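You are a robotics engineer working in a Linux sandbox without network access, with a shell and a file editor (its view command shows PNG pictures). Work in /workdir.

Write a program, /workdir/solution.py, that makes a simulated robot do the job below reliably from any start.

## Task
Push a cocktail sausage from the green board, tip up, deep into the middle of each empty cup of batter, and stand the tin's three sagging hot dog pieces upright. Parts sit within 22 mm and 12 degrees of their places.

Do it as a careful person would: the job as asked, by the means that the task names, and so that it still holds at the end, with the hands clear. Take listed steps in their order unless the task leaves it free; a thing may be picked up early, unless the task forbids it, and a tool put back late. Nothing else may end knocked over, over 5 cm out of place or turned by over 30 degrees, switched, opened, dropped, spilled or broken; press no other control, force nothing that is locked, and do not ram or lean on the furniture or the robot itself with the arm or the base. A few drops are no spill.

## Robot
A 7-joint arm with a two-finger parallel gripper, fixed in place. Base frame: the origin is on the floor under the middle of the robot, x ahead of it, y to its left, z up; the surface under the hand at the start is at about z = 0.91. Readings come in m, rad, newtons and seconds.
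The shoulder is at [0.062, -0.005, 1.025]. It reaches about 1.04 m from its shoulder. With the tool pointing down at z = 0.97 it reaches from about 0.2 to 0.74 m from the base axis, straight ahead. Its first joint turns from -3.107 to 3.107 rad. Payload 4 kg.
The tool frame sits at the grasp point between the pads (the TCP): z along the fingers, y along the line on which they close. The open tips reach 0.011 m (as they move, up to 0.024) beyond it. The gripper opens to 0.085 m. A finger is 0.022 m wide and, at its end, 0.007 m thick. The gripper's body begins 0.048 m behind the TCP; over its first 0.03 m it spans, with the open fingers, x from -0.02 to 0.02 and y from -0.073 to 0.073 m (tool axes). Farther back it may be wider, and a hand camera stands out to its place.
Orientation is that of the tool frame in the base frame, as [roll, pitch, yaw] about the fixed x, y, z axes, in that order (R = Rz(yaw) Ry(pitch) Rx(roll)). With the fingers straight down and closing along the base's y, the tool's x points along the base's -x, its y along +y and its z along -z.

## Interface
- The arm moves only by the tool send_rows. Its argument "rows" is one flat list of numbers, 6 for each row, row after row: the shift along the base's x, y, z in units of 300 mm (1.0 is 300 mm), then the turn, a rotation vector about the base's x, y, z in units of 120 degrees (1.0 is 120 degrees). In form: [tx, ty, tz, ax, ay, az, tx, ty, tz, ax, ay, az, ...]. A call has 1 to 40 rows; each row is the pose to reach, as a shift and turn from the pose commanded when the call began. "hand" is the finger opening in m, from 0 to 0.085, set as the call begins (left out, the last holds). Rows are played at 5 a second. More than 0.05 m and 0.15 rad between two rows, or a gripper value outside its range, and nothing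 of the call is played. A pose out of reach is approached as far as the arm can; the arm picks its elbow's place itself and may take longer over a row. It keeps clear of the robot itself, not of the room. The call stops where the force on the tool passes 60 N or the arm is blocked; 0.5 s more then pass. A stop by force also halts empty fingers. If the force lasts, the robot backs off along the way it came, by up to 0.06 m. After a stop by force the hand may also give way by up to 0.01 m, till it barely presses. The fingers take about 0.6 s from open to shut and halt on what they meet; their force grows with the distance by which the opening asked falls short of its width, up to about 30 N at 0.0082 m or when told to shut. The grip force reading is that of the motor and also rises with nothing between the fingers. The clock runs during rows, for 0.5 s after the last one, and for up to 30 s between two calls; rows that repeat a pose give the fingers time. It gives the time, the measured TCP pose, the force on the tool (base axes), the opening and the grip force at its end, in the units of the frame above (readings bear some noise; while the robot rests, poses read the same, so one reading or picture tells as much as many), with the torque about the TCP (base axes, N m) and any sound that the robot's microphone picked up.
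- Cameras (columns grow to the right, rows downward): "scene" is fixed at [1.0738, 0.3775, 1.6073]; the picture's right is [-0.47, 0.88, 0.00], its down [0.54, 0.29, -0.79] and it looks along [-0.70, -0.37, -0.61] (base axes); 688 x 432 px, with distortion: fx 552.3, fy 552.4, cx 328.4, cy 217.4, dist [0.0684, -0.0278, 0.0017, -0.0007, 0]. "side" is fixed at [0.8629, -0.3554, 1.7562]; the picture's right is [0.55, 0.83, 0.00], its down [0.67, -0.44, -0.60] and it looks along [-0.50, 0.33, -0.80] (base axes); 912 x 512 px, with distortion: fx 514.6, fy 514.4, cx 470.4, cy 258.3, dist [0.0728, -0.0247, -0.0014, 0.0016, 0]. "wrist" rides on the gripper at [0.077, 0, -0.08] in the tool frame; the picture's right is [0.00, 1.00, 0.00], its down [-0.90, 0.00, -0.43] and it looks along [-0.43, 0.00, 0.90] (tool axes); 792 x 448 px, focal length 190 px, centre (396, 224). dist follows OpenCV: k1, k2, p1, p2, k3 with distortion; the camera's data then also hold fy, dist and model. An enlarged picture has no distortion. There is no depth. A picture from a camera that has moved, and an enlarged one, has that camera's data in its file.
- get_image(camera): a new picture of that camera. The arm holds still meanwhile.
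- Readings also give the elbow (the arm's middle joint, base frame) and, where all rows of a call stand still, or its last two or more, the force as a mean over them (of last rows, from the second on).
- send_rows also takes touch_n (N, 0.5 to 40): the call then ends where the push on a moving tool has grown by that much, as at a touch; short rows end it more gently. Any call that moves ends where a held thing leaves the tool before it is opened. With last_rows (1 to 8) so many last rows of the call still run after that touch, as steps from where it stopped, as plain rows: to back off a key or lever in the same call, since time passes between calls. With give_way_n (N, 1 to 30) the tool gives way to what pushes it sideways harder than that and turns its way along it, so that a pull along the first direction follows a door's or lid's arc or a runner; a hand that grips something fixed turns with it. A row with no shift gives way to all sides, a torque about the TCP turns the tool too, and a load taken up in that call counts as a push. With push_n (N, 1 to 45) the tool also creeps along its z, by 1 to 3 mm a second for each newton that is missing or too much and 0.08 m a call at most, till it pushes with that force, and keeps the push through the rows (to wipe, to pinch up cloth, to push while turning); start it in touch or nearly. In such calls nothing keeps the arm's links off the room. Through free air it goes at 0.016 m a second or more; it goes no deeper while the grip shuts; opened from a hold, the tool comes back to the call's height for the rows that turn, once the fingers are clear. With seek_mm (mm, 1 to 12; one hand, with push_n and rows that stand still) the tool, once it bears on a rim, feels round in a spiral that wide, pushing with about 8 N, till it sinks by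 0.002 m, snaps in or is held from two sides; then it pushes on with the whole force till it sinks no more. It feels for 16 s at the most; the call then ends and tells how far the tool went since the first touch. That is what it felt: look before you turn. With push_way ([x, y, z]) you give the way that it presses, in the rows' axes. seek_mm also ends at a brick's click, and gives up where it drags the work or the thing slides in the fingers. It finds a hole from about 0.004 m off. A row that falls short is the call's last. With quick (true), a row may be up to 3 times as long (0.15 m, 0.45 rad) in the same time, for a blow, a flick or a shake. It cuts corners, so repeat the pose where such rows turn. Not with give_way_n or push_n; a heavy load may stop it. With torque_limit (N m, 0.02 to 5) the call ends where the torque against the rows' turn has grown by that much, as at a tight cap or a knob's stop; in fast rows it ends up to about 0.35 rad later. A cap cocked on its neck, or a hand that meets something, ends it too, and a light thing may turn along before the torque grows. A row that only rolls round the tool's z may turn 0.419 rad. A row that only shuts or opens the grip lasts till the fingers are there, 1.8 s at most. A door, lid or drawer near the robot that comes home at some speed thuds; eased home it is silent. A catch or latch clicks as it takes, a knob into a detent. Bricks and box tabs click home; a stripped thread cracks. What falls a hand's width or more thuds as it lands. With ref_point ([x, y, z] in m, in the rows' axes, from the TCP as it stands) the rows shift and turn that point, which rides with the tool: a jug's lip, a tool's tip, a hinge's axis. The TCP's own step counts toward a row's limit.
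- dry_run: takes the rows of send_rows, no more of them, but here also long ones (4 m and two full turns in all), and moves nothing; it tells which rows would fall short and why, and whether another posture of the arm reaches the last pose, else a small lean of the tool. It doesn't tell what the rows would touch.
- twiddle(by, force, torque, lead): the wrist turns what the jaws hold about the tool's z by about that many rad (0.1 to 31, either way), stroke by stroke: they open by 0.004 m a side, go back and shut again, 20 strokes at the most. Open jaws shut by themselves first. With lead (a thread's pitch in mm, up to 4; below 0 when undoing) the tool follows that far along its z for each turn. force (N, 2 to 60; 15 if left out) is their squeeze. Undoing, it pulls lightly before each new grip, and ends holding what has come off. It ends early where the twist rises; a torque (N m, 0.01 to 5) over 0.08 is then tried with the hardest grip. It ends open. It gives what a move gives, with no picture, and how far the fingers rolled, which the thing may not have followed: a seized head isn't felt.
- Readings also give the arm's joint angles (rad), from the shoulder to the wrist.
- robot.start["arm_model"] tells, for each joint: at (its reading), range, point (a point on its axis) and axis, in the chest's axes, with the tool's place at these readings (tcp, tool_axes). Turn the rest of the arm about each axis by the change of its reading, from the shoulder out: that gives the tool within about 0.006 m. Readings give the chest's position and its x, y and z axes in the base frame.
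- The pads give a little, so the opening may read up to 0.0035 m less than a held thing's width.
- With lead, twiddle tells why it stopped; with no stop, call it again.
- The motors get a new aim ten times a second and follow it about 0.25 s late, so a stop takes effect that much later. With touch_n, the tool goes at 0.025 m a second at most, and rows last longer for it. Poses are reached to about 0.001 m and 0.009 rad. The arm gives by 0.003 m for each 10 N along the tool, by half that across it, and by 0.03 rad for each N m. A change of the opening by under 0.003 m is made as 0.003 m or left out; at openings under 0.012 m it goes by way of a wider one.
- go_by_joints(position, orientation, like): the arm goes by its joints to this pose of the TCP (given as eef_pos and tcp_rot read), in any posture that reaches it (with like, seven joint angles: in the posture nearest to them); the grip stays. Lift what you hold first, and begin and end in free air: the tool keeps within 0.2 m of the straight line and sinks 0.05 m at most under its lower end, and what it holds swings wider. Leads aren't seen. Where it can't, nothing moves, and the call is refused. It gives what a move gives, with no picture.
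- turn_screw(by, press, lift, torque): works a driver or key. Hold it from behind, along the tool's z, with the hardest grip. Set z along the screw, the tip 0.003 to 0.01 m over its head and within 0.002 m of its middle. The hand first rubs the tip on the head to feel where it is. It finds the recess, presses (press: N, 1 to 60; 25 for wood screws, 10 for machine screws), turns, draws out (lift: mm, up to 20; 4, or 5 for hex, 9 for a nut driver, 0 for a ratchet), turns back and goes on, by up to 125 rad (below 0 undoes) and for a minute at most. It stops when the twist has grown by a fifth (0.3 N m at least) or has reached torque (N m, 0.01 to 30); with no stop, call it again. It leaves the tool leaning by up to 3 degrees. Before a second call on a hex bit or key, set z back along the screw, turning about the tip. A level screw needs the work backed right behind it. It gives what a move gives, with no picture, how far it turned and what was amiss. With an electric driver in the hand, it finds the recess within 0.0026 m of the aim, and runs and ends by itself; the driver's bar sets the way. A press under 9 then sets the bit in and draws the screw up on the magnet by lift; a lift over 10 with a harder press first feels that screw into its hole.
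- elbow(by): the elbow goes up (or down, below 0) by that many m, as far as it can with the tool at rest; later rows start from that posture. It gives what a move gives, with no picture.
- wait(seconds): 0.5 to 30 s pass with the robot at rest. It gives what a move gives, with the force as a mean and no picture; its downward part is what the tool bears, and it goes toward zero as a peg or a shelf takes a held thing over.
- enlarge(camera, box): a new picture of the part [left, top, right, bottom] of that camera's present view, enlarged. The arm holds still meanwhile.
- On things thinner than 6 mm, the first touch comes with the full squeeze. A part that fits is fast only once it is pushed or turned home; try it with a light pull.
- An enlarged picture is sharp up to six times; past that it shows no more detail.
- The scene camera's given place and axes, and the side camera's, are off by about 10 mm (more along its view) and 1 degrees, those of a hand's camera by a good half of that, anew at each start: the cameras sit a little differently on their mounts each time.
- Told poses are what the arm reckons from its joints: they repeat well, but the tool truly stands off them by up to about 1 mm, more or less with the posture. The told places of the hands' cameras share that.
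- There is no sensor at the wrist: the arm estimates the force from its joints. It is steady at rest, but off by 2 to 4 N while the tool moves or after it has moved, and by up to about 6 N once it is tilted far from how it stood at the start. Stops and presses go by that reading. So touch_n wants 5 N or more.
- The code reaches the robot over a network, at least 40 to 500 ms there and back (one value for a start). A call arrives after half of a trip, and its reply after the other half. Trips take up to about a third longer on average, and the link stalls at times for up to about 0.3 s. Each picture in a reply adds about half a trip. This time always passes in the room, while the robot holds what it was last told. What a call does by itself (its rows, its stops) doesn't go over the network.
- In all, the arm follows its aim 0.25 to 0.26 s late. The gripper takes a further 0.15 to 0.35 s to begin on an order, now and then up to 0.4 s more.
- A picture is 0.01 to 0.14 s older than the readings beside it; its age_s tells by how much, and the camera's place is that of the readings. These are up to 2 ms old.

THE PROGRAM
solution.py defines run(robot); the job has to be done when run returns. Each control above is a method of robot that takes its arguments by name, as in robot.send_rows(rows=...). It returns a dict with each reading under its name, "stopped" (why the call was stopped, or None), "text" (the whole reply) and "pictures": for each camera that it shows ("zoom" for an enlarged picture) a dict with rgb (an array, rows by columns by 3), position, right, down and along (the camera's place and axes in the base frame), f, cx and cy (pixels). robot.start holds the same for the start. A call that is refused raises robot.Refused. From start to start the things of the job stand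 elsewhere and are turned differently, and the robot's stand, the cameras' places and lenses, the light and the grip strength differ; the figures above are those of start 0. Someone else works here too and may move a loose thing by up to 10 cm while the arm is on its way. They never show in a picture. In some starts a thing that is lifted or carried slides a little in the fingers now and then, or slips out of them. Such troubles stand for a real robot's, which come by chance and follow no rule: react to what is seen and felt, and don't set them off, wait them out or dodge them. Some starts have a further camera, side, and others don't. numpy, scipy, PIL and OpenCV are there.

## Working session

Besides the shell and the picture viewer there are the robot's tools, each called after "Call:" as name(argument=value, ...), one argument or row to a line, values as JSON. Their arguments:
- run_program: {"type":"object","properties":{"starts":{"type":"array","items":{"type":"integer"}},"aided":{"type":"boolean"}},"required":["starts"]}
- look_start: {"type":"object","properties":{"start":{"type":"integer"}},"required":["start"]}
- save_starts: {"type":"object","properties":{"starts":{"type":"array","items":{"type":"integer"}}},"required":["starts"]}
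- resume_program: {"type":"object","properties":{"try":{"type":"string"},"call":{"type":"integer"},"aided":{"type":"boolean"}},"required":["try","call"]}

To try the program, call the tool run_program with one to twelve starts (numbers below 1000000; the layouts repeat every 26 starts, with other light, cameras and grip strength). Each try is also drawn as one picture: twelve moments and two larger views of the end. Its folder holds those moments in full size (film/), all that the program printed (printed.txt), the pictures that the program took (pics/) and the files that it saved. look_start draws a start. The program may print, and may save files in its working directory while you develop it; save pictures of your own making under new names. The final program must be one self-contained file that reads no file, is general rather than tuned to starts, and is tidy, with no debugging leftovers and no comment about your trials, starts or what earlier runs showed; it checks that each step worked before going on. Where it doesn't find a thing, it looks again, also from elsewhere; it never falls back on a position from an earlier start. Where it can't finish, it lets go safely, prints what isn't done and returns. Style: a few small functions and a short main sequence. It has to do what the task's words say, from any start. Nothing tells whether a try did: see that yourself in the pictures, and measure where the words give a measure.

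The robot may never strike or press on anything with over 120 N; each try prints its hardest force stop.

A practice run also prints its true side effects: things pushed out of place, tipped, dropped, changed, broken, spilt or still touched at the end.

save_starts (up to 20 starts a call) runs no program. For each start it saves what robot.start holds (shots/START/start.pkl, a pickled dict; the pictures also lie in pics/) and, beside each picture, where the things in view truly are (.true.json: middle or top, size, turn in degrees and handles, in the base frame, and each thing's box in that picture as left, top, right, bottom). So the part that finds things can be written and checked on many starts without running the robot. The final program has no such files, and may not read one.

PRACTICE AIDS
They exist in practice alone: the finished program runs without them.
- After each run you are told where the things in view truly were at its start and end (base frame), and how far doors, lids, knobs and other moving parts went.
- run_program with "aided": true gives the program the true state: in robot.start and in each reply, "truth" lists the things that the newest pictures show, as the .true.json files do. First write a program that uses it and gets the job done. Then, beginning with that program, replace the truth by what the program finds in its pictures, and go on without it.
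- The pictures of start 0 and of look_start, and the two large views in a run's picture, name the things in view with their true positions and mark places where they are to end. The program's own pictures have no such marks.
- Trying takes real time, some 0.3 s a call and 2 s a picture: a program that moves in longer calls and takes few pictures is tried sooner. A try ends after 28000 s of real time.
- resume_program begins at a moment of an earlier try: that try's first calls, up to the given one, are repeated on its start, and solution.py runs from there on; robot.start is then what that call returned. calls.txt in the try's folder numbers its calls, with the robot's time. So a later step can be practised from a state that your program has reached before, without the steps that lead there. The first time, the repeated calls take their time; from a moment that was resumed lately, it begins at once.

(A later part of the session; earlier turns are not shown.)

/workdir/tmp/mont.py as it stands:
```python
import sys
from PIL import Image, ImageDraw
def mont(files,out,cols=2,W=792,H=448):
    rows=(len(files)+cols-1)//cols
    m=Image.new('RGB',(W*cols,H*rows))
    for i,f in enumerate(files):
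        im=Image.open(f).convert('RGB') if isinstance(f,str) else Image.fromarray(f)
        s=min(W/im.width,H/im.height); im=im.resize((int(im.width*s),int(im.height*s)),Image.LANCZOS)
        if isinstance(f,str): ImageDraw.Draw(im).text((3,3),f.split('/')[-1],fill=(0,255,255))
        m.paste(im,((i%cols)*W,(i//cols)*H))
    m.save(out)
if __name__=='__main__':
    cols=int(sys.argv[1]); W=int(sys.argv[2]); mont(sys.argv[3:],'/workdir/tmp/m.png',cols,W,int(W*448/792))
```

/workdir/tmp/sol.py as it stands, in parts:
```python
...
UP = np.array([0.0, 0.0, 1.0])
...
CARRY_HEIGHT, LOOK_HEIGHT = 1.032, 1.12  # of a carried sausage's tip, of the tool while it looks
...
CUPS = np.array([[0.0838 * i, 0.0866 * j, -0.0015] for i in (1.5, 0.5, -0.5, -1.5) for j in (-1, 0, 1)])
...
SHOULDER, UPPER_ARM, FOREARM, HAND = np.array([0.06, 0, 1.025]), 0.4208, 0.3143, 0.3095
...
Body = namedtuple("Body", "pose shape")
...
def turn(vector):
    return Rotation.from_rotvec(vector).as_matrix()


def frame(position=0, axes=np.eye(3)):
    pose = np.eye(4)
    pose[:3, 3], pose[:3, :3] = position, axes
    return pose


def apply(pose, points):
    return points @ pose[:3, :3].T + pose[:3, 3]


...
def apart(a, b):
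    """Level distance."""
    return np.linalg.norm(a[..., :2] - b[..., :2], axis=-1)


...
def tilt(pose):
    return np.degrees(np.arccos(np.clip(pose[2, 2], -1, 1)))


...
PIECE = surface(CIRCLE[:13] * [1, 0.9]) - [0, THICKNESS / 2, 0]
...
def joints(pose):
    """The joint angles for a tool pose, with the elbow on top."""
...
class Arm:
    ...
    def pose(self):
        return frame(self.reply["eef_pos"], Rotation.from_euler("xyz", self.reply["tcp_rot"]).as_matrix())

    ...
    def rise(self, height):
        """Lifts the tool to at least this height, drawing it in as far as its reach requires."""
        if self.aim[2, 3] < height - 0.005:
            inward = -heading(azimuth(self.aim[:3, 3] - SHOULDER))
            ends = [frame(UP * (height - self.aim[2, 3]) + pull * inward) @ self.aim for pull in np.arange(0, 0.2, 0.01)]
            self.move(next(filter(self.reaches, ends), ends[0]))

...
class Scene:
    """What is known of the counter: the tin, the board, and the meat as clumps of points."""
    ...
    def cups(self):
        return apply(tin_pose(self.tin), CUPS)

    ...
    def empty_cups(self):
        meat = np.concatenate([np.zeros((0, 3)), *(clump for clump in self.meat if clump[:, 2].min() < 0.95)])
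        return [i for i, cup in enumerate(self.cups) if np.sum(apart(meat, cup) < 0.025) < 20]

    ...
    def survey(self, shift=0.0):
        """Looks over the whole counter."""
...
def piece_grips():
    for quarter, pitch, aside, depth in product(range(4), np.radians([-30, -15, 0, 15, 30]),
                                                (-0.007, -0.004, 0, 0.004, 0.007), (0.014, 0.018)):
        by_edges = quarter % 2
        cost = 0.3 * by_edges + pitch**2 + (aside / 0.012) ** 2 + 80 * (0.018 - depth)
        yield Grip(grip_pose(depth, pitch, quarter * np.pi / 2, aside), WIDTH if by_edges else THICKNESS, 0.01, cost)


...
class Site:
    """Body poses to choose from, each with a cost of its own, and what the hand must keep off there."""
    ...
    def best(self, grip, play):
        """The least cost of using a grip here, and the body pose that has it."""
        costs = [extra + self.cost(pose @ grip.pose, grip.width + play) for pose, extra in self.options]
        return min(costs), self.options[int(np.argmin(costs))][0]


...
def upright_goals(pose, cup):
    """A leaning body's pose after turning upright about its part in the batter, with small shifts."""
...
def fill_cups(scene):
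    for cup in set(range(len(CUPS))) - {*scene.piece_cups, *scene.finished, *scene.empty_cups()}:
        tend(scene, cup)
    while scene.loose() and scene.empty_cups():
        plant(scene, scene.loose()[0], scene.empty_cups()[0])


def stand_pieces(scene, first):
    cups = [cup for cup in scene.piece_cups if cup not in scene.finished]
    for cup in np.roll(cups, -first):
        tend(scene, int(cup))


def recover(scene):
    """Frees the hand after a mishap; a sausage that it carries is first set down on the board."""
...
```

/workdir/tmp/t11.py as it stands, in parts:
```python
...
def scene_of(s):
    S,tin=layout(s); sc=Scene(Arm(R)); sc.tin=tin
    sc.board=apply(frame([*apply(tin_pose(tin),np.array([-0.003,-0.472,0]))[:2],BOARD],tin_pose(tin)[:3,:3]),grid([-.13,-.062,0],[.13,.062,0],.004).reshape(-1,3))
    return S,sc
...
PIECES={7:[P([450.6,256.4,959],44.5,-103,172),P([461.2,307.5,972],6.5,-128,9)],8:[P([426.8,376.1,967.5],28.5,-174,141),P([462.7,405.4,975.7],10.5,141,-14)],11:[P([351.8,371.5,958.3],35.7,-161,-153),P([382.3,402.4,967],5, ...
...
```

```bash
cd /workdir && cat tmp/dbg.py tmp/mk.sh tmp/t11.py tmp/rep.py; ls runs | head -50; nproc
```

```text
# ---- tracing ----
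import time as _time, pickle as _pickle, warnings as _w
np.set_printoptions(precision=1, suppress=True, linewidth=200)
_S = {}
def _t(): return '%.0f' % _S['arm'].reply['time']
def _b(p): return 'tip %s mid %s tilt %.1f dir %.0f xyaw %.0f' % (p[:3,3]*1000, middle(p)*1000, tilt(p), np.degrees(azimuth(p[:3,2])), np.degrees(azimuth(p[:3,0])))
def _wrap(owner, name, after):
    f = getattr(owner, name) if owner else globals()[name]
    def g(*a, **k):
        t0 = _time.process_time(); r = f(*a, **k); after(r, a, k, _time.process_time() - t0); return r
    if owner: setattr(owner, name, g)
    else: globals()[name] = g
_n = [0]
class _Robot:
    def __init__(s, r): s.r = r; s.start = r.start; s.Refused = r.Refused
    def __getattr__(s, name):
        def g(**k):
            _n[0] += 1
            try: r = getattr(s.r, name)(**k)
            except s.r.Refused as e:
                print('   [%d] refused' % _n[0], name, e, np.round(k.get('position', 0), 2), np.round(k.get('like', 0), 1), _S['arm'].reply['joint angles']); _n[0] -= 1; raise
            if r.get('truth'): _S['truth'] = r['truth']
            if r.get('stopped'): print('   [%d] STOP' % _n[0], r['stopped'][:110], r['contact_force'], r['gripper_width'], r['eef_pos'])
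            if 'sound' in r['text'].lower() or 'thud' in r['text'] or 'heard' in r['text']: print('   [%d] SOUND' % _n[0], r['text'].replace('\n', ' | '))
            return r
        return g
def _truth(p, r=0.06):
    for t in _S.get('truth') or []:
        if apart(np.array(t['centre']), p) < r: print('      truth', t['name'][:7], t['centre'], 'tilt', t.get('tilt'), 'yaw', t.get('yaw'), t.get('foot_top_z'))
def _survey(r, a, k, dt):
    s = a[0]; print(_t(), '[%d] survey tin' % _n[0], s.tin[:2]*1000, '%.1f' % np.degrees(s.tin[2]), 'mount', np.degrees(s.mount[:3]), s.mount[3:]*1000, 'board', s.board.mean(0)*1000, len(s.board), 'empty', s.empty_cups(), 'finished', sorted(s.finished), 'cpu %.0f' % dt)
    print('    clumps', [(len(c), *np.round(c.mean(0)*1000).astype(int).tolist()) for c in s.meat], 'loose', len(s.loose()))
def _examine(r, a, k, dt):
    print(_t(), '[%d] examine' % _n[0], a[1]*1000, 'cpu %.1f' % dt, 'errs', _S.pop('errs'))
    for b in r: print('     ', _b(b.pose))
    _truth(a[1])
def _plan(r, a, k, dt):
    c, g, s, e = r
    print('   plan cost %.2f w %.0f gcost %.2f pitch %.0f' % (c, g.width*1000, g.cost, 180-tilt(g.pose)), 'tip in tool', np.linalg.inv(g.pose)[:3,3]*1000, 'q', joints(s@g.pose)[[3,4,5,6]], joints(e@g.pose)[[3,4,5,6]], 'to', _b(e), 'cpu %.1f' % dt)
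def _feel(r, a, k, dt):
    arm = a[0]; print('   [%d] feel' % _n[0], r, 'err', (arm.pose-a[1])[:3,3]*1000, 'F', arm.reply['contact_force'], 'w', arm.reply['gripper_width'], arm.reply['grasp_force'], 'dq', np.array(arm.reply['joint angles'])-joints(arm.pose))
_wrap(Scene, 'survey', _survey); _wrap(Scene, 'examine', _examine); _wrap(None, 'plan_sausage', _plan); _wrap(None, 'plan_straightening', _plan); _wrap(Arm, 'feel', _feel)
_wrap(None, 'distinct', lambda r, a, k, dt: _S.update(errs=sorted(round(float(f[0]), 2) for f in a[0])[:8]))
_wrap(Arm, 'holds', lambda r, a, k, dt: print('   [%d] holds' % _n[0], r, a[0].reply['gripper_width'], a[0].reply['grasp_force']))
_wrap(View, 'shows', lambda r, a, k, dt: print('   [%d] shows' % _n[0], r, np.percentile(a[0].off_meat(apply(a[1].pose, a[1].shape[a[1].shape[:, 2] > -0.018])), [50, 90, 100])))
_wrap(None, 'rim_errors', lambda r, a, k, dt: _S.update(rim=r))
def _tin(r, a, k, dt):
    print('   [%d] tin_in_place' % _n[0], r, np.linalg.norm(_S['rim'], axis=1)*1000); _truth(a[0].arm.pose[:3,3], 0.03)
_wrap(Scene, 'tin_in_place', _tin)
_lower = lower
def lower(arm, grip, goal):
    print('   before lower, held at', _b(arm.pose @ np.linalg.inv(grip.pose))); _lower(arm, grip, goal)
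_init = Arm.__init__
def _i(s, r): _init(s, r); _S['arm'] = s
Arm.__init__ = _i
_run = run
def run(robot):
    import io, contextlib, traceback
    buf = io.StringIO()
    with contextlib.redirect_stdout(buf):
        try: _run(_Robot(robot))
        except Exception: traceback.print_exc(file=buf)
        _r = robot.get_image(camera='wrist')
        for t in _r.get('truth') or []: print('      final', t['name'][:7], t['centre'], 'tilt', t.get('tilt'), t.get('yaw'), t.get('foot_top_z'))
    open('trace.txt', 'w').write(buf.getvalue())
    print('\n'.join(l for l in buf.getvalue().splitlines() if l[:1].isalpha() or 'REFUSED' in l)[-600:])
cd /workdir
if [ "$1" = clean ]; then cp tmp/sol.py solution.py; else cat tmp/sol.py tmp/dbg.py > solution.py; fi
python3 -c "import ast;ast.parse(open('solution.py').read())"
# every view point and plan in all layouts, from the truth
import sys,json,glob,time; sys.path.insert(0,'/workdir/tmp')
from sol import *
import sol
np.set_printoptions(precision=2,suppress=True,linewidth=190)
def layout(s):
    T={}
    for f in glob.glob(f'/workdir/shots/{s}/pics/*.true.json'):
        for t in json.load(open(f))['things']: T[(t['name'],tuple(t['centre']))]=t
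    S=[t for t in T.values() if t['name']=='cocktail sausage']
    t=[t for t in T.values() if t['name']=='hot dog piece' and t.get('tilt')==45][0]
    a=np.radians(t['yaw']-174); a=wrap(a); c=np.r_[t['centre'][:2],0]+turn(UP*a)@[0.046,0.027,0]
    return S,np.r_[c[:2],a]
class R: start=dict(eef_pos=[.4,0,1.2],tcp_rot=[np.pi,0,0])
def scene_of(s):
    S,tin=layout(s); sc=Scene(Arm(R)); sc.tin=tin
    sc.board=apply(frame([*apply(tin_pose(tin),np.array([-0.003,-0.472,0]))[:2],BOARD],tin_pose(tin)[:3,:3]),grid([-.13,-.062,0],[.13,.062,0],.004).reshape(-1,3))
    return S,sc
def P(tip,tl,d,xy):
    a=turn(np.cross(UP,heading(np.radians(d)))*np.radians(tl)); 
    w=min(np.radians(np.arange(360)),key=lambda w:abs(wrap(azimuth(a@heading(w))-np.radians(xy))))
    return frame(np.array(tip)/1000-[.4993,.3001,0],a@turn(UP*w))
PIECES={7:[P([450.6,256.4,959],44.5,-103,172),P([461.2,307.5,972],6.5,-128,9)],8:[P([426.8,376.1,967.5],28.5,-174,141),P([462.7,405.4,975.7],10.5,141,-14)],11:[P([351.8,371.5,958.3],35.7,-161,-153),P([382.3,402.4,967],5,108,-1)]}
def d(w): return 'c%.1f p%.0f w%.0f'%(w.cost,180-tilt(w.grip.pose),w.grip.width*1000)
if __name__=='__main__':
  for s in map(int,sys.argv[1:]):
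    S,sc=scene_of(s); t0=time.time(); sp=[]; out=[]
    for Q,size,sides in [(np.array(t['centre']),.05,[(0,0,.2),(2.1,0,.2),(-2.1,0,.2)]) for t in S]+[(c,.05,[(x,0,.2) for x in (0,2.1,-2.1)]) for c in sc.cups]+[(tin_pose(sc.tin)[:3,3],.16,((1.5, 1.5, 0.04), (0, 0, 0.1), (np.pi, 0, 0.1), (-1.5, -1.5, 0.04)))]:
        D=np.array([apply(next(sc.arm.viewpoints(Q,size,*x)),CAMERA)-Q for x in sides]); U=D/np.linalg.norm(D,axis=1)[:,None]; sp.append(np.degrees(np.arccos((U@U.T).min())))
    T=frame([*sc.tin[:2],0],turn(UP*sc.tin[2])); pcs={k:[Body(T@p,PIECE) for p in v] for k,v in PIECES.items()}
    sc.meat=[apply(b.pose,b.shape) for v in pcs.values() for b in v]
    B=[]
    for t in sorted(S,key=lambda t:-t['centre'][2]):
        c=np.array(t['centre']); ax=UP
        if t['tilt']>45:
            ax=heading(np.radians(t['yaw']+90)); near=sc.board[apart(sc.board,c).argmin()]; ax*=np.sign(ax@(c-near))
        B.append(Body(pointing(c+ax*.023,ax),SAUSAGE))
    sc.meat+=[apply(b.pose,b.shape) for b in B]
    for b in B:
        sc.forget(middle(b.pose),.015); cup=sc.empty_cups()[0]; o=[]
        for k in range(4):
            try: w=plan_sausage(sc,b,[],cup)
            except Mishap: o.append('FAIL'); break
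            o.append(d(w)); b=sc.settled(Body(w.goal,SAUSAGE))
            if sc.on_tin(middle(w.goal)): sc.meat.append(apply(w.goal,SAUSAGE)); break
        if len(o)>1 or w.cost>2.5 or 'FAIL' in o: out.append('>'.join(o))
    for k,(a,b) in pcs.items():
        sc.forget(sc.cups[k],.042)
        try: w=plan_straightening(sc,a,[b],sc.cups[k]); out.append('| '+d(w)+' m%.2f'%mast_gap(w.start@w.grip.pose)); sc.meat+=[apply(w.goal,PIECE),apply(b.pose,PIECE)]
        except Mishap: out.append('| FAIL')
    print(s,'spread %.0f'%min(sp[:-1]),np.linalg.norm(D[:,:2],axis=1),*out,'%.0fs'%(time.time()-t0),flush=True)
"""Replay helpers: pictures of a run by call number."""
import sys,json,glob,re; sys.path.insert(0,'/workdir/tmp')
import numpy as np
from PIL import Image
from sol import *
import sol
from mont import mont
np.set_printoptions(precision=2,suppress=True,linewidth=190)
class Run:
    def __init__(s,d):
        s.d=d if '/' in d else glob.glob(f'/workdir/runs/{d}*')[0]
        calls=[l.split() for l in open(s.d+'/calls.txt')]
        s.files=[f for f in sorted(glob.glob(s.d+'/pics/*.png'),key=lambda f:int(f.split('/')[-1].split('_')[0])) if not f.split('/')[-1].startswith('000')]
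        s.calls=[int(c[0]) for c in calls if c[3] in('enlarge','get_image')]
        s.kind=[c[3] for c in calls if c[3] in('enlarge','get_image')]
        assert len(s.calls)==len(s.files),(len(s.calls),len(s.files))
        s.white=counter_colour([View(s.pic(i),0,np.zeros(6)) for i in range(6)]); s.mount=np.zeros(6)
    def pic(s,i):
        f=s.files[i]; c=json.load(open(f[:-4]+'.json')); c={k:(np.array(v) if isinstance(v,list) else v) for k,v in c.items()}
        c['rgb']=np.array(Image.open(f).convert('RGB')); return c
    def view(s,i): return View(s.pic(i),s.white,s.mount)
    def upto(s,call,n):
        i=max(k for k,c in enumerate(s.calls) if c<=call); return list(range(i-n+1,i+1))
    def survey(s,first=0):
        r=s
        class A:
            i=first
            def fly(a,p): pass
            def picture(a,*x): a.i+=1; return r.pic(a.i-1)
            look=picture
        sc=Scene(A()); sc.survey(); s.mount=sc.mount; s.scene=sc; return sc
def draw(v,bodies,floor=0):
    im=v.picture['rgb'].copy()
    for b in bodies:
        for p in v.project(apply(b.pose,v.outline(b,floor))): cv2.circle(im,(int(p[0]*16),int(p[1]*16)),18,(0,255,255),-1,cv2.LINE_AA,4)
    return im
def heat(x,lo=-0.6,hi=0.8): return cv2.applyColorMap((np.clip((x-lo)/(hi-lo),0,1)*255).astype(np.uint8),cv2.COLORMAP_TURBO)[...,::-1].copy()
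002_start1
004_start0
005_start0
006_start0
007_start10
007_start12
007_start21
007_start4
007_start5
007_start7
008_start0
009_start0
010_start0
011_start10
011_start11
011_start12
011_start14
011_start16
011_start17
011_start19
011_start21
011_start24
011_start3
011_start5
011_start7
2
```

View /workdir/start0/pics/000_scene.png

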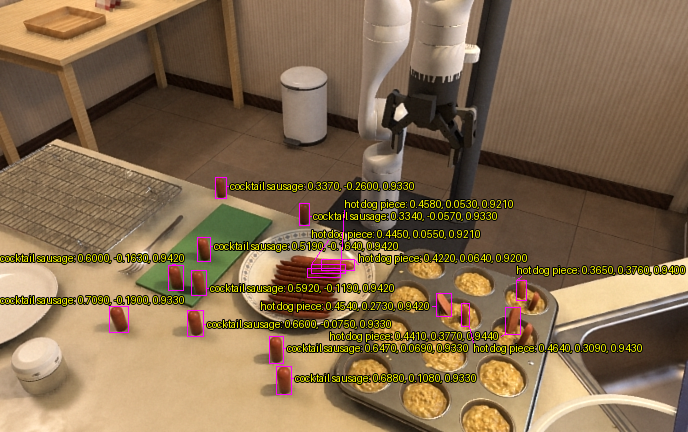

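```bash
cd /workdir && cat > tmp/t12.py <<'EOF'
import sys; sys.path.insert(0,'/workdir/tmp')
from t11 import *
for s in map(int,sys.argv[1:]):
    S,sc=scene_of(s)
    T=frame([*sc.tin[:2],0],turn(UP*sc.tin[2])); pcs={k:[Body(T@p,PIECE) for p in v] for k,v in PIECES.items()}
    sc.meat=[apply(b.pose,b.shape) for v in pcs.values() for b in v]
    print(s,'tin',sc.tin[:2],np.degrees(sc.tin[2]))
    for k,(a,b) in pcs.items():
        sc.meat=[apply(x.pose,x.shape) for kk,v in pcs.items() if kk!=k for x in v]
        o=Site(sc,[(a.pose,0)],[b]); e=Site(sc,upright_goals(a.pose,sc.cups[k]),[b])
        rows=[]
        real=sc.arm.reaches
        for g in piece_grips():
            sc.arm.reaches=lambda p:True
            t,st=o.best(g,g.play); l,go=e.best(g,g.play/2)
            sc.arm.reaches=real
            if np.isfinite(t+l):
                rows.append((t+l+g.cost,g,st,go))
        rows.sort(key=lambda r:r[0])
        print(' cup',k,sc.cups[k][:2],'r %.2f'%apart(sc.cups[k],SHOULDER),len(rows))
        for c,g,st,go in rows[:5]:
            print('   c%.1f p%.0f w%.0f'%(c,180-tilt(g.pose),g.width*1000),np.linalg.inv(g.pose)[:3,3]*1000,joints(st@g.pose)[3:],joints(go@g.pose)[3:],[real(p) for q in (st,go) for p in (q@g.pose,q@g.pose@frame(-UP*.05),frame(UP*.07)@q@g.pose)], 'tilt %.0f %.0f'%(180-tilt(st@g.pose),180-tilt(go@g.pose)))
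EOF
python3 tmp/t12.py 10 0
```

```text
10 tin [0.35 0.55] 0.0
 cup 7 [0.31 0.55] r 0.60 16
   c5.1 p15 w20 [-3.62 -0.    9.98] [ 1.81 -0.23  0.47  0.57] [0.48 0.08 1.9  0.3 ] [True, True, True, np.False_, np.False_, np.False_] tilt 30 15
   c5.2 p30 w20 [ 0.   -0.   11.38] [1.53 0.01 0.88 0.31] [0.   0.18 2.36 0.35] [True, True, True, np.False_, np.False_, np.False_] tilt 15 30
   c5.2 p0 w20 [-4.  -0.   9.5] [ 2.07 -1.61  0.25  1.99] [ 1.   -0.    1.4   0.32] [np.False_, np.False_, True, True, True, True] tilt 44 0
   c5.5 p0 w20 [4.  0.  9.5] [ 2.07 -1.61  0.25 -1.15] [ 1.   -0.    1.4  -2.82] [np.False_, np.False_, True, np.False_, np.False_, np.False_] tilt 44 0
   c5.8 p15 w20 [3.62 0.   9.98] [ 1.81 -0.23  0.47 -2.58] [ 0.48  0.08  1.9  -2.84] [True, np.False_, np.False_, np.False_, np.False_, np.False_] tilt 30 15
 cup 8 [0.31 0.64] r 0.68 92
   c2.3 p15 w9 [ 7.62 -0.    9.98] [1.12 0.25 1.07 1.15] [ 0.63 -0.26  1.54  1.46] [True, True, True, True, np.False_, np.False_] tilt 20 15
   c2.3 p0 w9 [ 7.  -0.   9.5] [0.98 0.51 1.28 0.95] [0.45 0.   1.69 1.33] [True, True, True, np.False_, np.False_, np.False_] tilt 28 0
   c2.3 p15 w9 [10.62 -0.    9.98] [1.13 0.25 1.06 1.16] [ 0.62 -0.26  1.55  1.46] [True, True, True, True, np.False_, np.False_] tilt 20 15
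   c2.4 p0 w9 [ 4.  -0.   9.5] [0.97 0.51 1.28 0.94] [0.44 0.   1.69 1.33] [True, True, True, np.False_, np.False_, np.False_] tilt 28 0
   c2.5 p15 w9 [-7.62  0.    9.98] [ 1.12  0.25  1.07 -1.99] [ 0.63 -0.26  1.54 -1.68] [True, True, True, True, np.False_, np.False_] tilt 20 15
 cup 11 [0.22 0.64] r 0.66 16
   c5.0 p30 w9 [ 0.    0.   11.38] [ 0.74  0.12  1.52 -0.98] [ 0.   -0.42  2.22 -0.9 ] [True, True, np.False_, np.False_, np.False_, np.False_] tilt 7 30
   c5.0 p15 w9 [-3.62  0.    9.98] [ 1.04  0.37  1.25 -1.17] [ 0.   -0.21  2.08 -0.86] [True, True, True, np.False_, np.False_, np.False_] tilt 21 15
   c5.2 p15 w9 [-0.38  0.    9.98] [ 1.45  1.05  1.06 -1.87] [ 1.03  0.23  1.22 -1.04] [True, True, True, True, True, True] tilt 51 15
   c5.3 p15 w9 [ 0.38 -0.    9.98] [1.45 1.05 1.06 1.28] [1.03 0.23 1.22 2.1 ] [True, True, True, True, True, True] tilt 51 15
   c5.3 p30 w9 [-0.   -0.   11.38] [ 1.56  1.36  1.17 -2.21] [ 1.28  0.55  1.01 -1.35] [np.False_, True, True, True, True, True] tilt 66 30
0 tin [0.5 0.3] 0.0
 cup 7 [0.46 0.3 ] r 0.50 16
   c5.2 p30 w20 [ 0.   -0.   11.38] [ 1.79 -0.21  0.84  1.09] [1.02 0.31 1.75 0.64] [True, True, True, True, True, True] tilt 15 30
   c5.2 p15 w20 [-3.62 -0.    9.98] [ 1.95 -0.67  0.72  1.62] [1.24 0.17 1.48 0.69] [True, True, True, True, True, True] tilt 30 15
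   c5.3 p0 w20 [-4.  -0.   9.5] [ 2.09 -1.15  0.81  2.22] [ 1.45 -0.    1.21  0.84] [True, True, True, True, True, True] tilt 44 0
   c5.3 p0 w20 [4.  0.  9.5] [ 2.09 -1.15  0.81 -0.93] [ 1.45 -0.    1.21 -2.3 ] [True, True, True, True, True, True] tilt 44 0
   c5.5 p15 w20 [3.62 0.   9.98] [ 1.95 -0.67  0.72 -1.52] [ 1.24  0.17  1.48 -2.45] [True, True, True, True, True, True] tilt 30 15
 cup 8 [0.46 0.39] r 0.55 92
   c2.3 p15 w9 [-7.62  0.    9.98] [ 1.72  0.09  0.74 -1.45] [ 1.16 -0.25  1.41 -1.17] [True, True, True, True, True, True] tilt 20 15
   c2.3 p15 w9 [-10.62   0.     9.98] [ 1.71  0.09  0.74 -1.44] [ 1.15 -0.25  1.41 -1.17] [True, True, True, True, True, True] tilt 20 15
   c2.4 p0 w9 [ 7.  -0.   9.5] [1.76 0.57 0.77 1.15] [1.24 0.   1.3  1.78] [True, True, True, True, True, True] tilt 28 0
   c2.5 p0 w9 [-7.   0.   9.5] [ 1.76  0.57  0.77 -1.99] [ 1.24  0.    1.3  -1.37] [True, True, True, True, True, True] tilt 28 0
   c2.5 p15 w9 [ 7.62 -0.    9.98] [1.72 0.09 0.74 1.7 ] [ 1.16 -0.25  1.41  1.97] [True, True, True, True, True, True] tilt 20 15
 cup 11 [0.37 0.39] r 0.50 16
   c4.9 p30 w9 [ 0.    0.   11.38] [ 1.58  0.12  1.09 -0.6 ] [ 0.86 -0.17  1.89 -0.34] [True, True, True, True, np.False_, np.False_] tilt 7 30
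   c5.0 p15 w9 [-3.62  0.    9.98] [ 1.83  0.38  0.79 -0.88] [ 1.17 -0.09  1.54 -0.35] [True, True, True, True, True, True] tilt 21 15
   c5.3 p15 w9 [-0.38  0.    9.98] [ 2.29  1.62  0.7  -2.29] [ 1.75  0.17  0.84 -0.61] [np.False_, np.False_, np.False_, True, True, True] tilt 51 15
   c5.3 p30 w9 [-0.   -0.   11.38] [ 2.45  1.96  1.05 -2.85] [ 2.    0.6   0.54 -1.09] [np.False_, np.False_, np.False_, True, True, True] tilt 66 30
   c5.3 p15 w9 [ 0.38 -0.    9.98] [2.29 1.62 0.7  0.85] [1.75 0.17 0.84 2.53] [np.False_, np.False_, np.False_, True, True, True] tilt 51 15
```

```bash
cd /workdir && python3 - <<'EOF'
import re
s=open('tmp/sol.py').read()
s=s.replace("product(range(4), np.radians([-30, -15, 0, 15, 30]),","product(range(4), np.radians(np.arange(-30, 31, 7.5)),")
old=s[s.index("def run(robot):"):]
new='''def report(scene):
    for cup in sorted(set(range(len(CUPS))) - set(scene.finished)):
        job = "its pieces stood upright" if cup in (scene.piece_cups or ()) else "an upright sausage"
        print(f"Not done: cup {cup + 1} was not seen with {job}.")


def run(robot):
    scene, most, idle = Scene(Arm(robot)), 0, 0
    while idle < 5:
        try:
            scene.survey(shift=(0, 0.12, -0.12)[idle % 3])
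            if len(scene.finished) == len(CUPS):
                break
            fill_cups(scene)
            if not scene.empty_cups() or idle > 2:
                stand_pieces(scene, idle)
        except (Mishap, robot.Refused) as mishap:
            print("Looking again:", mishap)
            recover(scene)
        idle = 0 if len(scene.finished) > most else idle + 1
        most = max(most, len(scene.finished))
    with suppress(Mishap, robot.Refused):
        scene.arm.rise(LOOK_HEIGHT)
    report(scene)
'''
s=s.replace(old,new)
open('tmp/sol.py','w').write(s)
EOF
python3 tmp/t11.py 10 11 13 0 12
```

```text
10 spread 58 [0.07 0.03 0.1  0.08] c2.6 p30 w20 c10.5 p70 w20>c4.2 p50 w20>c0.8 p0 w20 | c5.4 p8 w20 m0.19 | c2.8 p30 w9 m0.18 | c5.2 p8 w9 m0.11 5s
11 spread 50 [0.04 0.04 0.1  0.04] | c5.2 p30 w20 m0.17 | c2.3 p22 w9 m0.13 | c5.2 p22 w9 m0.07 4s
13 spread 47 [0.11 0.02 0.1  0.07] | c5.2 p15 w20 m0.18 | c2.3 p22 w9 m0.13 | c5.3 p15 w9 m0.07 4s
0 spread 60 [0.04 0.03 0.1  0.06] | c5.2 p30 w20 m0.21 | c2.3 p22 w9 m0.21 | c4.8 p8 w9 m0.18 4s
12 spread 50 [0.08 0.03 0.1  0.07] c13.7 p100 w20>c3.9 p40 w20>c0.7 p0 w20 | c5.3 p30 w20 m0.19 | c2.3 p22 w9 m0.16 | c4.8 p8 w9 m0.11 6s
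```

```bash
cd /workdir && sh tmp/mk.sh
```

```text
(no output)
```

Call:
run_program(
  starts=[10,11,12,14,16,21,24,5],
  aided=true,
)

```text
start 10: the program ran to its end; ended at 1152 s after 647 calls; force stops 0; side effects: none; picture: runs/012_start10/film.png
truly, at the start (base frame, m): cocktail sausage middle [0.599, 0.008, 0.933], turned -105.0 degrees; cocktail sausage middle [0.236, -0.024, 0.933], turned 105.0 degrees; cocktail sausage middle [0.278, 0.041, 0.942], turned -42.0 degrees; cocktail sausage middle [0.533, 0.196, 0.933], turned 44.0 degrees; cocktail sausage middle [0.379, 0.026, 0.942], turned 156.0 degrees; cocktail sausage middle [0.603, 0.179, 0.933], turned -130.0 degrees; cocktail sausage middle [0.366, 0.123, 0.942], turned -167.0 degrees; cocktail sausage middle [0.509, 0.098, 0.92], turned -83.0 degrees; cocktail sausage middle [0.554, 0.271, 0.933], turned 56.0 degrees; hot dog piece middle [0.215, 0.626, 0.94], turned -152.0 degrees; hot dog piece middle [0.291, 0.627, 0.944], turned 142.0 degrees; hot dog piece middle [0.304, 0.523, 0.942], turned 174.0 degrees; prep board middle [0.346, 0.076, 0.914], turned 0.0 degrees; fork middle [0.38, -0.025, 0.921], turned 8.0 degrees; hot dog piece middle [0.326, 0.245, 0.921], turned -164.0 degrees; hot dog piece middle [0.337, 0.251, 0.921], turned -163.0 degrees
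truly, at the end (base frame, m): cocktail sausage middle [0.391, 0.638, 0.936], turned -29.0 degrees; cocktail sausage middle [0.473, 0.637, 0.936], turned 0.0 degrees; cocktail sausage middle [0.475, 0.464, 0.936], turned 33.0 degrees; cocktail sausage middle [0.392, 0.464, 0.936], turned 14.0 degrees; cocktail sausage middle [0.224, 0.465, 0.936], turned 163.0 degrees; cocktail sausage middle [0.307, 0.464, 0.936], turned -40.0 degrees; cocktail sausage middle [0.475, 0.551, 0.936], turned -107.0 degrees; cocktail sausage middle [0.224, 0.551, 0.936], turned 147.0 degrees; cocktail sausage middle [0.391, 0.551, 0.936], turned 101.0 degrees; hot dog piece middle [0.218, 0.626, 0.937], turned -150.0 degrees; hot dog piece middle [0.299, 0.628, 0.941], turned 148.0 degrees; hot dog piece middle [0.307, 0.533, 0.938], turned 175.0 degrees; hot dog piece middle [0.314, 0.559, 0.943], turned 8.0 degrees; muffin tin middle [0.35, 0.55, 0.925], turned 0.0 degrees; hot dog piece middle [0.317, 0.651, 0.945], turned -14.0 degrees; hot dog piece middle [0.233, 0.649, 0.941], turned 0.0 degrees
truly, parts that move: dial turns from 0 (shut) to 355 (open) degrees: 0 at the start, 0 to 0 on the way, 0 at the end
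Looking again: the arm fell short
Looking again: the arm fell short

start 11: the program ran to its end; ended at 990 s after 603 calls; force stops 0; side effects: none; picture: runs/012_start11/film.png
truly, at the start (base frame, m): cocktail sausage middle [0.68, 0.284, 0.933], turned 71.0 degrees; cocktail sausage middle [0.531, 0.23, 0.942], turned 89.0 degrees; cocktail sausage middle [0.348, 0.066, 0.933], turned 169.0 degrees; cocktail sausage middle [0.473, 0.408, 0.933], turned -64.0 degrees; cocktail sausage middle [0.456, -0.013, 0.933], turned 39.0 degrees; cocktail sausage middle [0.409, 0.02, 0.933], turned 175.0 degrees; cocktail sausage middle [0.537, 0.385, 0.933], turned 127.0 degrees; cocktail sausage middle [0.534, 0.329, 0.933], turned 60.0 degrees; cocktail sausage middle [0.656, 0.367, 0.933], turned 30.0 degrees; hot dog piece middle [-0.008, 0.453, 0.94], turned -107.0 degrees; hot dog piece middle [0.045, 0.507, 0.944], turned -173.0 degrees; hot dog piece middle [0.128, 0.443, 0.942], turned -141.0 degrees; hot dog piece middle [0.11, 0.476, 0.943], turned 53.0 degrees; muffin tin middle [0.141, 0.495, 0.925], turned 45.0 degrees; hot dog piece middle [0.253, 0.273, 0.92], turned -119.0 degrees; hot dog piece middle [0.276, 0.283, 0.921], turned 61.0 degrees
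truly, at the end (base frame, m): cocktail sausage middle [0.171, 0.525, 0.936], turned 161.0 degrees; cocktail sausage middle [0.292, 0.524, 0.936], turned 164.0 degrees; cocktail sausage middle [0.231, 0.585, 0.936], turned -100.0 degrees; cocktail sausage middle [0.11, 0.585, 0.936], turned -50.0 degrees; cocktail sausage middle [0.234, 0.465, 0.936], turned 84.0 degrees; cocktail sausage middle [0.168, 0.646, 0.936], turned 24.0 degrees; cocktail sausage middle [0.116, 0.345, 0.936], turned 127.0 degrees; cocktail sausage middle [0.174, 0.405, 0.936], turned 45.0 degrees; cocktail sausage middle [0.054, 0.406, 0.936], turned 105.0 degrees; hot dog piece middle [-0.004, 0.456, 0.937], turned -105.0 degrees; hot dog piece middle [0.051, 0.514, 0.941], turned -167.0 degrees; hot dog piece middle [0.123, 0.454, 0.938], turned -138.0 degrees; hot dog piece middle [0.11, 0.476, 0.943], turned 53.0 degrees; hot dog piece middle [0.047, 0.543, 0.945], turned 31.0 degrees; muffin tin middle [0.141, 0.495, 0.925], turned 45.0 degrees; hot dog piece middle [-0.011, 0.483, 0.941], turned 45.0 degrees
truly, parts that move: dial turns from 0 (shut) to 355 (open) degrees: 0 at the start, 0 to 0 on the way, 0 at the end
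Looking again: something is out of the camera's reach
Looking again: the fingers met something

start 12: the program ran to its end; ended at 877 s after 525 calls; force stops 0; side effects: none; picture: runs/012_start12/film.png
truly, at the start (base frame, m): cocktail sausage middle [0.511, 0.504, 0.933], turned -173.0 degrees; cocktail sausage middle [0.675, 0.318, 0.92], turned 146.0 degrees; cocktail sausage middle [0.6, 0.193, 0.942], turned -164.0 degrees; cocktail sausage middle [0.558, 0.012, 0.933], turned 75.0 degrees; cocktail sausage middle [0.505, 0.137, 0.942], turned 33.0 degrees; cocktail sausage middle [0.541, 0.425, 0.933], turned -171.0 degrees; cocktail sausage middle [0.565, 0.125, 0.942], turned -154.0 degrees; cocktail sausage middle [0.649, 0.24, 0.942], turned -137.0 degrees; cocktail sausage middle [0.591, 0.041, 0.933], turned -76.0 degrees; hot dog piece middle [0.098, 0.489, 0.94], turned -107.0 degrees; hot dog piece middle [0.151, 0.543, 0.944], turned -173.0 degrees; hot dog piece middle [0.234, 0.479, 0.942], turned -141.0 degrees; hot dog piece middle [0.359, 0.308, 0.92], turned -119.0 degrees; hot dog piece middle [0.382, 0.318, 0.921], turned 61.0 degrees; hot dog piece middle [0.393, 0.326, 0.921], turned 62.0 degrees; hot dog piece middle [0.413, 0.279, 0.919], turned 61.0 degrees
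truly, at the end (base frame, m): cocktail sausage middle [0.278, 0.56, 0.936], turned -98.0 degrees; cocktail sausage middle [0.16, 0.441, 0.937], turned -52.0 degrees; cocktail sausage middle [0.275, 0.681, 0.936], turned -180.0 degrees; cocktail sausage middle [0.28, 0.439, 0.937], turned -165.0 degrees; cocktail sausage middle [0.398, 0.558, 0.937], turned 123.0 degrees; cocktail sausage middle [0.216, 0.621, 0.936], turned 160.0 degrees; cocktail sausage middle [0.336, 0.619, 0.937], turned -64.0 degrees; cocktail sausage middle [0.339, 0.498, 0.937], turned -92.0 degrees; cocktail sausage middle [0.221, 0.38, 0.937], turned -31.0 degrees; hot dog piece middle [0.102, 0.491, 0.939], turned -105.0 degrees; hot dog piece middle [0.157, 0.55, 0.941], turned -167.0 degrees; hot dog piece middle [0.229, 0.488, 0.938], turned -137.0 degrees; hot dog piece middle [0.216, 0.511, 0.943], turned 53.0 degrees; hot dog piece middle [0.153, 0.578, 0.945], turned 31.0 degrees; hot dog piece middle [0.095, 0.518, 0.941], turned 45.0 degrees; muffin tin middle [0.247, 0.531, 0.925], turned 45.0 degrees
truly, parts that move: dial turns from 0 (shut) to 355 (open) degrees: 0 at the start, 0 to 0 on the way, 0 at the end

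start 14: the program ran to its end; ended at 892 s after 525 calls; force stops 0; side effects: none; picture: runs/012_start14/film.png
truly, at the start (base frame, m): cocktail sausage middle [0.438, 0.043, 0.92], turned -43.0 degrees; cocktail sausage middle [0.595, 0.225, 0.942], turned -129.0 degrees; cocktail sausage middle [0.605, 0.466, 0.933], turned 9.0 degrees; cocktail sausage middle [0.554, 0.265, 0.942], turned -22.0 degrees; cocktail sausage middle [0.407, 0.114, 0.942], turned -85.0 degrees; cocktail sausage middle [0.563, 0.199, 0.942], turned 87.0 degrees; cocktail sausage middle [0.524, 0.172, 0.942], turned 83.0 degrees; cocktail sausage middle [0.535, 0.366, 0.933], turned -29.0 degrees; cocktail sausage middle [0.508, 0.223, 0.942], turned 160.0 degrees; hot dog piece middle [0.028, 0.489, 0.94], turned -107.0 degrees; hot dog piece middle [0.08, 0.543, 0.944], turned -173.0 degrees; hot dog piece middle [0.164, 0.479, 0.942], turned -141.0 degrees; hot dog piece middle [0.145, 0.511, 0.943], turned 53.0 degrees; hot dog piece middle [0.024, 0.518, 0.941], turned 45.0 degrees; muffin tin middle [0.177, 0.531, 0.925], turned 45.0 degrees; hot dog piece middle [0.082, 0.579, 0.945], turned 31.0 degrees
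truly, at the end (base frame, m): cocktail sausage middle [0.09, 0.44, 0.936], turned -161.0 degrees; cocktail sausage middle [0.145, 0.62, 0.936], turned -114.0 degrees; cocktail sausage middle [0.15, 0.379, 0.936], turned 69.0 degrees; cocktail sausage middle [0.267, 0.497, 0.936], turned 23.0 degrees; cocktail sausage middle [0.328, 0.557, 0.936], turned 3.0 degrees; cocktail sausage middle [0.207, 0.559, 0.937], turned 101.0 degrees; cocktail sausage middle [0.206, 0.68, 0.936], turned -7.0 degrees; cocktail sausage middle [0.209, 0.439, 0.936], turned 91.0 degrees; cocktail sausage middle [0.267, 0.618, 0.936], turned -60.0 degrees; hot dog piece middle [0.033, 0.491, 0.938], turned -104.0 degrees; hot dog piece middle [0.085, 0.549, 0.941], turned -166.0 degrees; hot dog piece middle [0.159, 0.489, 0.938], turned -137.0 degrees; hot dog piece middle [0.145, 0.511, 0.943], turned 53.0 degrees; hot dog piece middle [0.082, 0.579, 0.945], turned 31.0 degrees; muffin tin middle [0.177, 0.531, 0.925], turned 45.0 degrees; hot dog piece middle [0.024, 0.518, 0.941], turned 45.0 degrees
truly, parts that move: dial turns from 0 (shut) to 355 (open) degrees: 0 at the start, 0 to 0 on the way, 0 at the end

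start 16: the program ran to its end; ended at 2012 s after 1027 calls; force stops 0; side effects: none; picture: runs/012_start16/film.png
truly, at the start (base frame, m): cocktail sausage middle [0.467, 0.013, 0.942], turned 22.0 degrees; cocktail sausage middle [0.486, -0.069, 0.933], turned -155.0 degrees; cocktail sausage middle [0.616, 0.238, 0.92], turned -47.0 degrees; cocktail sausage middle [0.502, 0.113, 0.942], turned -50.0 degrees; cocktail sausage middle [0.592, 0.149, 0.942], turned -62.0 degrees; cocktail sausage middle [0.546, 0.434, 0.933], turned -127.0 degrees; cocktail sausage middle [0.443, -0.041, 0.933], turned -57.0 degrees; cocktail sausage middle [0.741, 0.319, 0.933], turned 108.0 degrees; cocktail sausage middle [0.554, 0.128, 0.942], turned 156.0 degrees; hot dog piece middle [0.063, 0.383, 0.94], turned -107.0 degrees; hot dog piece middle [0.116, 0.437, 0.944], turned -173.0 degrees; hot dog piece middle [0.199, 0.373, 0.942], turned -141.0 degrees; hot dog piece middle [0.378, 0.173, 0.919], turned 61.0 degrees; hot dog piece middle [0.4, 0.183, 0.921], turned -119.0 degrees; hot dog piece middle [0.411, 0.191, 0.921], turned -119.0 degrees; hot dog piece middle [0.414, 0.204, 0.921], turned -118.0 degrees
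truly, at the end (base frame, m): cocktail sausage middle [0.184, 0.039, 0.056], turned 91.0 degrees; cocktail sausage middle [0.487, -0.071, 0.933], turned -157.0 degrees; cocktail sausage middle [0.616, 0.238, 0.92], turned -47.0 degrees; cocktail sausage middle [0.36, 0.452, 0.936], turned 70.0 degrees; cocktail sausage middle [0.239, 0.573, 0.937], turned -92.0 degrees; cocktail sausage middle [0.546, 0.434, 0.933], turned -127.0 degrees; cocktail sausage middle [0.302, 0.393, 0.935], turned 69.0 degrees; cocktail sausage middle [0.741, 0.319, 0.933], turned 108.0 degrees; cocktail sausage middle [0.298, 0.513, 0.937], turned -98.0 degrees; hot dog piece middle [0.063, 0.383, 0.94], turned -107.0 degrees; hot dog piece middle [0.116, 0.437, 0.944], turned -173.0 degrees; hot dog piece middle [0.199, 0.373, 0.941], turned -141.0 degrees; muffin tin middle [0.212, 0.425, 0.925], turned 45.0 degrees; hot dog piece middle [0.18, 0.405, 0.943], turned 53.0 degrees; hot dog piece middle [0.406, 0.311, 0.923], turned 61.0 degrees; hot dog piece middle [0.388, 0.288, 0.921], turned 63.0 degrees
n: something in a cup won't stay upright
Looking again: something in a cup won't stay upright
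Not done: cup 4 was not seen with an upright sausage.
Not done: cup 5 was not seen with an upright sausage.
Not done: cup 6 was not seen with an upright sausage.
Not done: cup 7 was not seen with an upright sausage.
Not done: cup 8 was not seen with its pieces stood upright.
Not done: cup 9 was not seen with its pieces stood upright.
Not done: cup 10 was not seen with an upright sausage.
Not done: cup 11 was not seen with an upright sausage.
Not done: cup 12 was not seen with its pieces stood upright.

start 21: the program ran to its end; ended at 927 s after 501 calls; force stops 0; side effects: none; picture: runs/012_start21/film.png
truly, at the start (base frame, m): cocktail sausage middle [0.551, -0.067, 0.933], turned 177.0 degrees; cocktail sausage middle [0.583, 0.153, 0.942], turned 120.0 degrees; cocktail sausage middle [0.539, 0.144, 0.942], turned 99.0 degrees; cocktail sausage middle [0.582, -0.032, 0.933], turned -4.0 degrees; cocktail sausage middle [0.836, 0.239, 0.933], turned 88.0 degrees; cocktail sausage middle [0.685, 0.444, 0.933], turned 157.0 degrees; cocktail sausage middle [0.643, 0.207, 0.942], turned 106.0 degrees; cocktail sausage middle [0.665, 0.404, 0.933], turned -91.0 degrees; cocktail sausage middle [0.488, 0.062, 0.942], turned -79.0 degrees; hot dog piece middle [0.098, 0.418, 0.94], turned -107.0 degrees; hot dog piece middle [0.151, 0.472, 0.944], turned -173.0 degrees; hot dog piece middle [0.234, 0.408, 0.942], turned -141.0 degrees; hot dog piece middle [0.095, 0.447, 0.941], turned 45.0 degrees; hot dog piece middle [0.216, 0.44, 0.943], turned 53.0 degrees; hot dog piece middle [0.153, 0.508, 0.945], turned 31.0 degrees; muffin tin middle [0.247, 0.46, 0.925], turned 45.0 degrees
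truly, at the end (base frame, m): cocktail sausage middle [0.277, 0.489, 0.936], turned -167.0 degrees; cocktail sausage middle [0.276, 0.61, 0.936], turned -60.0 degrees; cocktail sausage middle [0.337, 0.548, 0.937], turned -141.0 degrees; cocktail sausage middle [0.28, 0.368, 0.936], turned 41.0 degrees; cocktail sausage middle [0.159, 0.369, 0.936], turned 163.0 degrees; cocktail sausage middle [0.222, 0.309, 0.936], turned -128.0 degrees; cocktail sausage middle [0.338, 0.428, 0.936], turned 136.0 degrees; cocktail sausage middle [0.216, 0.55, 0.936], turned -121.0 degrees; cocktail sausage middle [0.398, 0.487, 0.936], turned 10.0 degrees; hot dog piece middle [0.103, 0.42, 0.938], turned -105.0 degrees; hot dog piece middle [0.158, 0.477, 0.941], turned -167.0 degrees; hot dog piece middle [0.229, 0.417, 0.938], turned -137.0 degrees; hot dog piece middle [0.216, 0.44, 0.943], turned 53.0 degrees; hot dog piece middle [0.153, 0.508, 0.945], turned 31.0 degrees; muffin tin middle [0.247, 0.46, 0.925], turned 45.0 degrees; hot dog piece middle [0.095, 0.447, 0.941], turned 45.0 degrees
truly, parts that move: dial turns from 0 (shut) to 355 (open) degrees: 0 at the start, 0 to 0 on the way, 0 at the end

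start 24: the program ran to its end; ended at 820 s after 490 calls; force stops 0; side effects: none; picture: runs/012_start24/film.png
truly, at the start (base frame, m): cocktail sausage middle [0.424, -0.123, 0.942], turned -33.0 degrees; cocktail sausage middle [0.438, -0.171, 0.942], turned -110.0 degrees; cocktail sausage middle [0.591, -0.086, 0.942], turned -55.0 degrees; cocktail sausage middle [0.636, -0.107, 0.942], turned -96.0 degrees; cocktail sausage middle [0.393, -0.168, 0.933], turned 89.0 degrees; cocktail sausage middle [0.719, -0.06, 0.933], turned -36.0 degrees; cocktail sausage middle [0.637, -0.149, 0.942], turned -176.0 degrees; cocktail sausage middle [0.679, -0.131, 0.942], turned -70.0 degrees; cocktail sausage middle [0.791, 0.049, 0.933], turned -20.0 degrees; hot dog piece middle [0.415, 0.426, 0.94], turned -152.0 degrees; hot dog piece middle [0.491, 0.427, 0.944], turned 142.0 degrees; hot dog piece middle [0.504, 0.323, 0.942], turned 174.0 degrees; prep board middle [0.55, -0.119, 0.914], turned 1.0 degrees; fork middle [0.58, -0.225, 0.921], turned 8.0 degrees
truly, at the end (base frame, m): cocktail sausage middle [0.676, 0.262, 0.936], turned 103.0 degrees; cocktail sausage middle [0.676, 0.35, 0.937], turned -20.0 degrees; cocktail sausage middle [0.676, 0.436, 0.937], turned 80.0 degrees; cocktail sausage middle [0.591, 0.263, 0.936], turned -36.0 degrees; cocktail sausage middle [0.509, 0.264, 0.936], turned 104.0 degrees; cocktail sausage middle [0.424, 0.263, 0.937], turned -36.0 degrees; cocktail sausage middle [0.592, 0.437, 0.937], turned -100.0 degrees; cocktail sausage middle [0.591, 0.349, 0.937], turned -85.0 degrees; cocktail sausage middle [0.425, 0.35, 0.936], turned 55.0 degrees; hot dog piece middle [0.419,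 0.425, 0.938], turned -150.0 degrees; hot dog piece middle [0.498, 0.426, 0.941], turned 149.0 degrees; hot dog piece middle [0.507, 0.334, 0.938], turned 177.0 degrees; hot dog piece middle [0.514, 0.359, 0.943], turned 8.0 degrees; muffin tin middle [0.55, 0.35, 0.925], turned 0.0 degrees; hot dog piece middle [0.433, 0.449, 0.941], turned 0.0 degrees; hot dog piece middle [0.517, 0.451, 0.945], turned -14.0 degrees
truly, parts that move: dial turns from 0 (shut) to 355 (open) degrees: 0 at the start, 0 to 0 on the way, 0 at the end

start 5: the program ran to its end; ended at 956 s after 563 calls; force stops 0; side effects: none; picture: runs/012_start5/film.png
truly, at the start (base frame, m): cocktail sausage middle [0.492, 0.041, 0.92], turned -139.0 degrees; cocktail sausage middle [0.539, 0.291, 0.942], turned 2.0 degrees; cocktail sausage middle [0.489, 0.17, 0.942], turned 135.0 degrees; cocktail sausage middle [0.438, 0.497, 0.933], turned 132.0 degrees; cocktail sausage middle [0.557, 0.204, 0.942], turned -63.0 degrees; cocktail sausage middle [0.465, 0.012, 0.933], turned 139.0 degrees; cocktail sausage middle [0.202, 0.269, 0.933], turned -85.0 degrees; cocktail sausage middle [0.605, 0.394, 0.933], turned -163.0 degrees; cocktail sausage middle [0.653, 0.287, 0.933], turned 17.0 degrees; hot dog piece middle [0.028, 0.489, 0.94], turned -107.0 degrees; hot dog piece middle [0.08, 0.543, 0.944], turned -173.0 degrees; hot dog piece middle [0.164, 0.479, 0.942], turned -141.0 degrees; hot dog piece middle [0.289, 0.308, 0.92], turned -119.0 degrees; hot dog piece middle [0.311, 0.318, 0.921], turned 61.0 degrees; hot dog piece middle [0.322, 0.326, 0.921], turned 62.0 degrees; hot dog piece middle [0.342, 0.279, 0.919], turned 61.0 degrees
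truly, at the end (base frame, m): cocktail sausage middle [0.089, 0.44, 0.936], turned 39.0 degrees; cocktail sausage middle [0.266, 0.619, 0.937], turned 92.0 degrees; cocktail sausage middle [0.327, 0.558, 0.936], turned -127.0 degrees; cocktail sausage middle [0.207, 0.56, 0.937], turned 132.0 degrees; cocktail sausage middle [0.205, 0.681, 0.937], turned -108.0 degrees; cocktail sausage middle [0.146, 0.62, 0.936], turned 139.0 degrees; cocktail sausage middle [0.269, 0.5, 0.936], turned -99.0 degrees; cocktail sausage middle [0.21, 0.438, 0.936], turned -88.0 degrees; cocktail sausage middle [0.151, 0.379, 0.936], turned 33.0 degrees; hot dog piece middle [0.032, 0.491, 0.937], turned -104.0 degrees; hot dog piece middle [0.085, 0.549, 0.941], turned -167.0 degrees; hot dog piece middle [0.158, 0.489, 0.938], turned -138.0 degrees; hot dog piece middle [0.145, 0.511, 0.943], turned 53.0 degrees; hot dog piece middle [0.082, 0.579, 0.945], turned 31.0 degrees; muffin tin middle [0.177, 0.531, 0.925], turned 45.0 degrees; hot dog piece middle [0.024, 0.518, 0.941], turned 45.0 degrees
truly, parts that move: dial turns from 0 (shut) to 355 (open) degrees: 0 at the start, 0 to 0 on the way, 0 at the end
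Looking again: stopped in row 5: the held thing left the tool; the commanded pose is now the measured one
```

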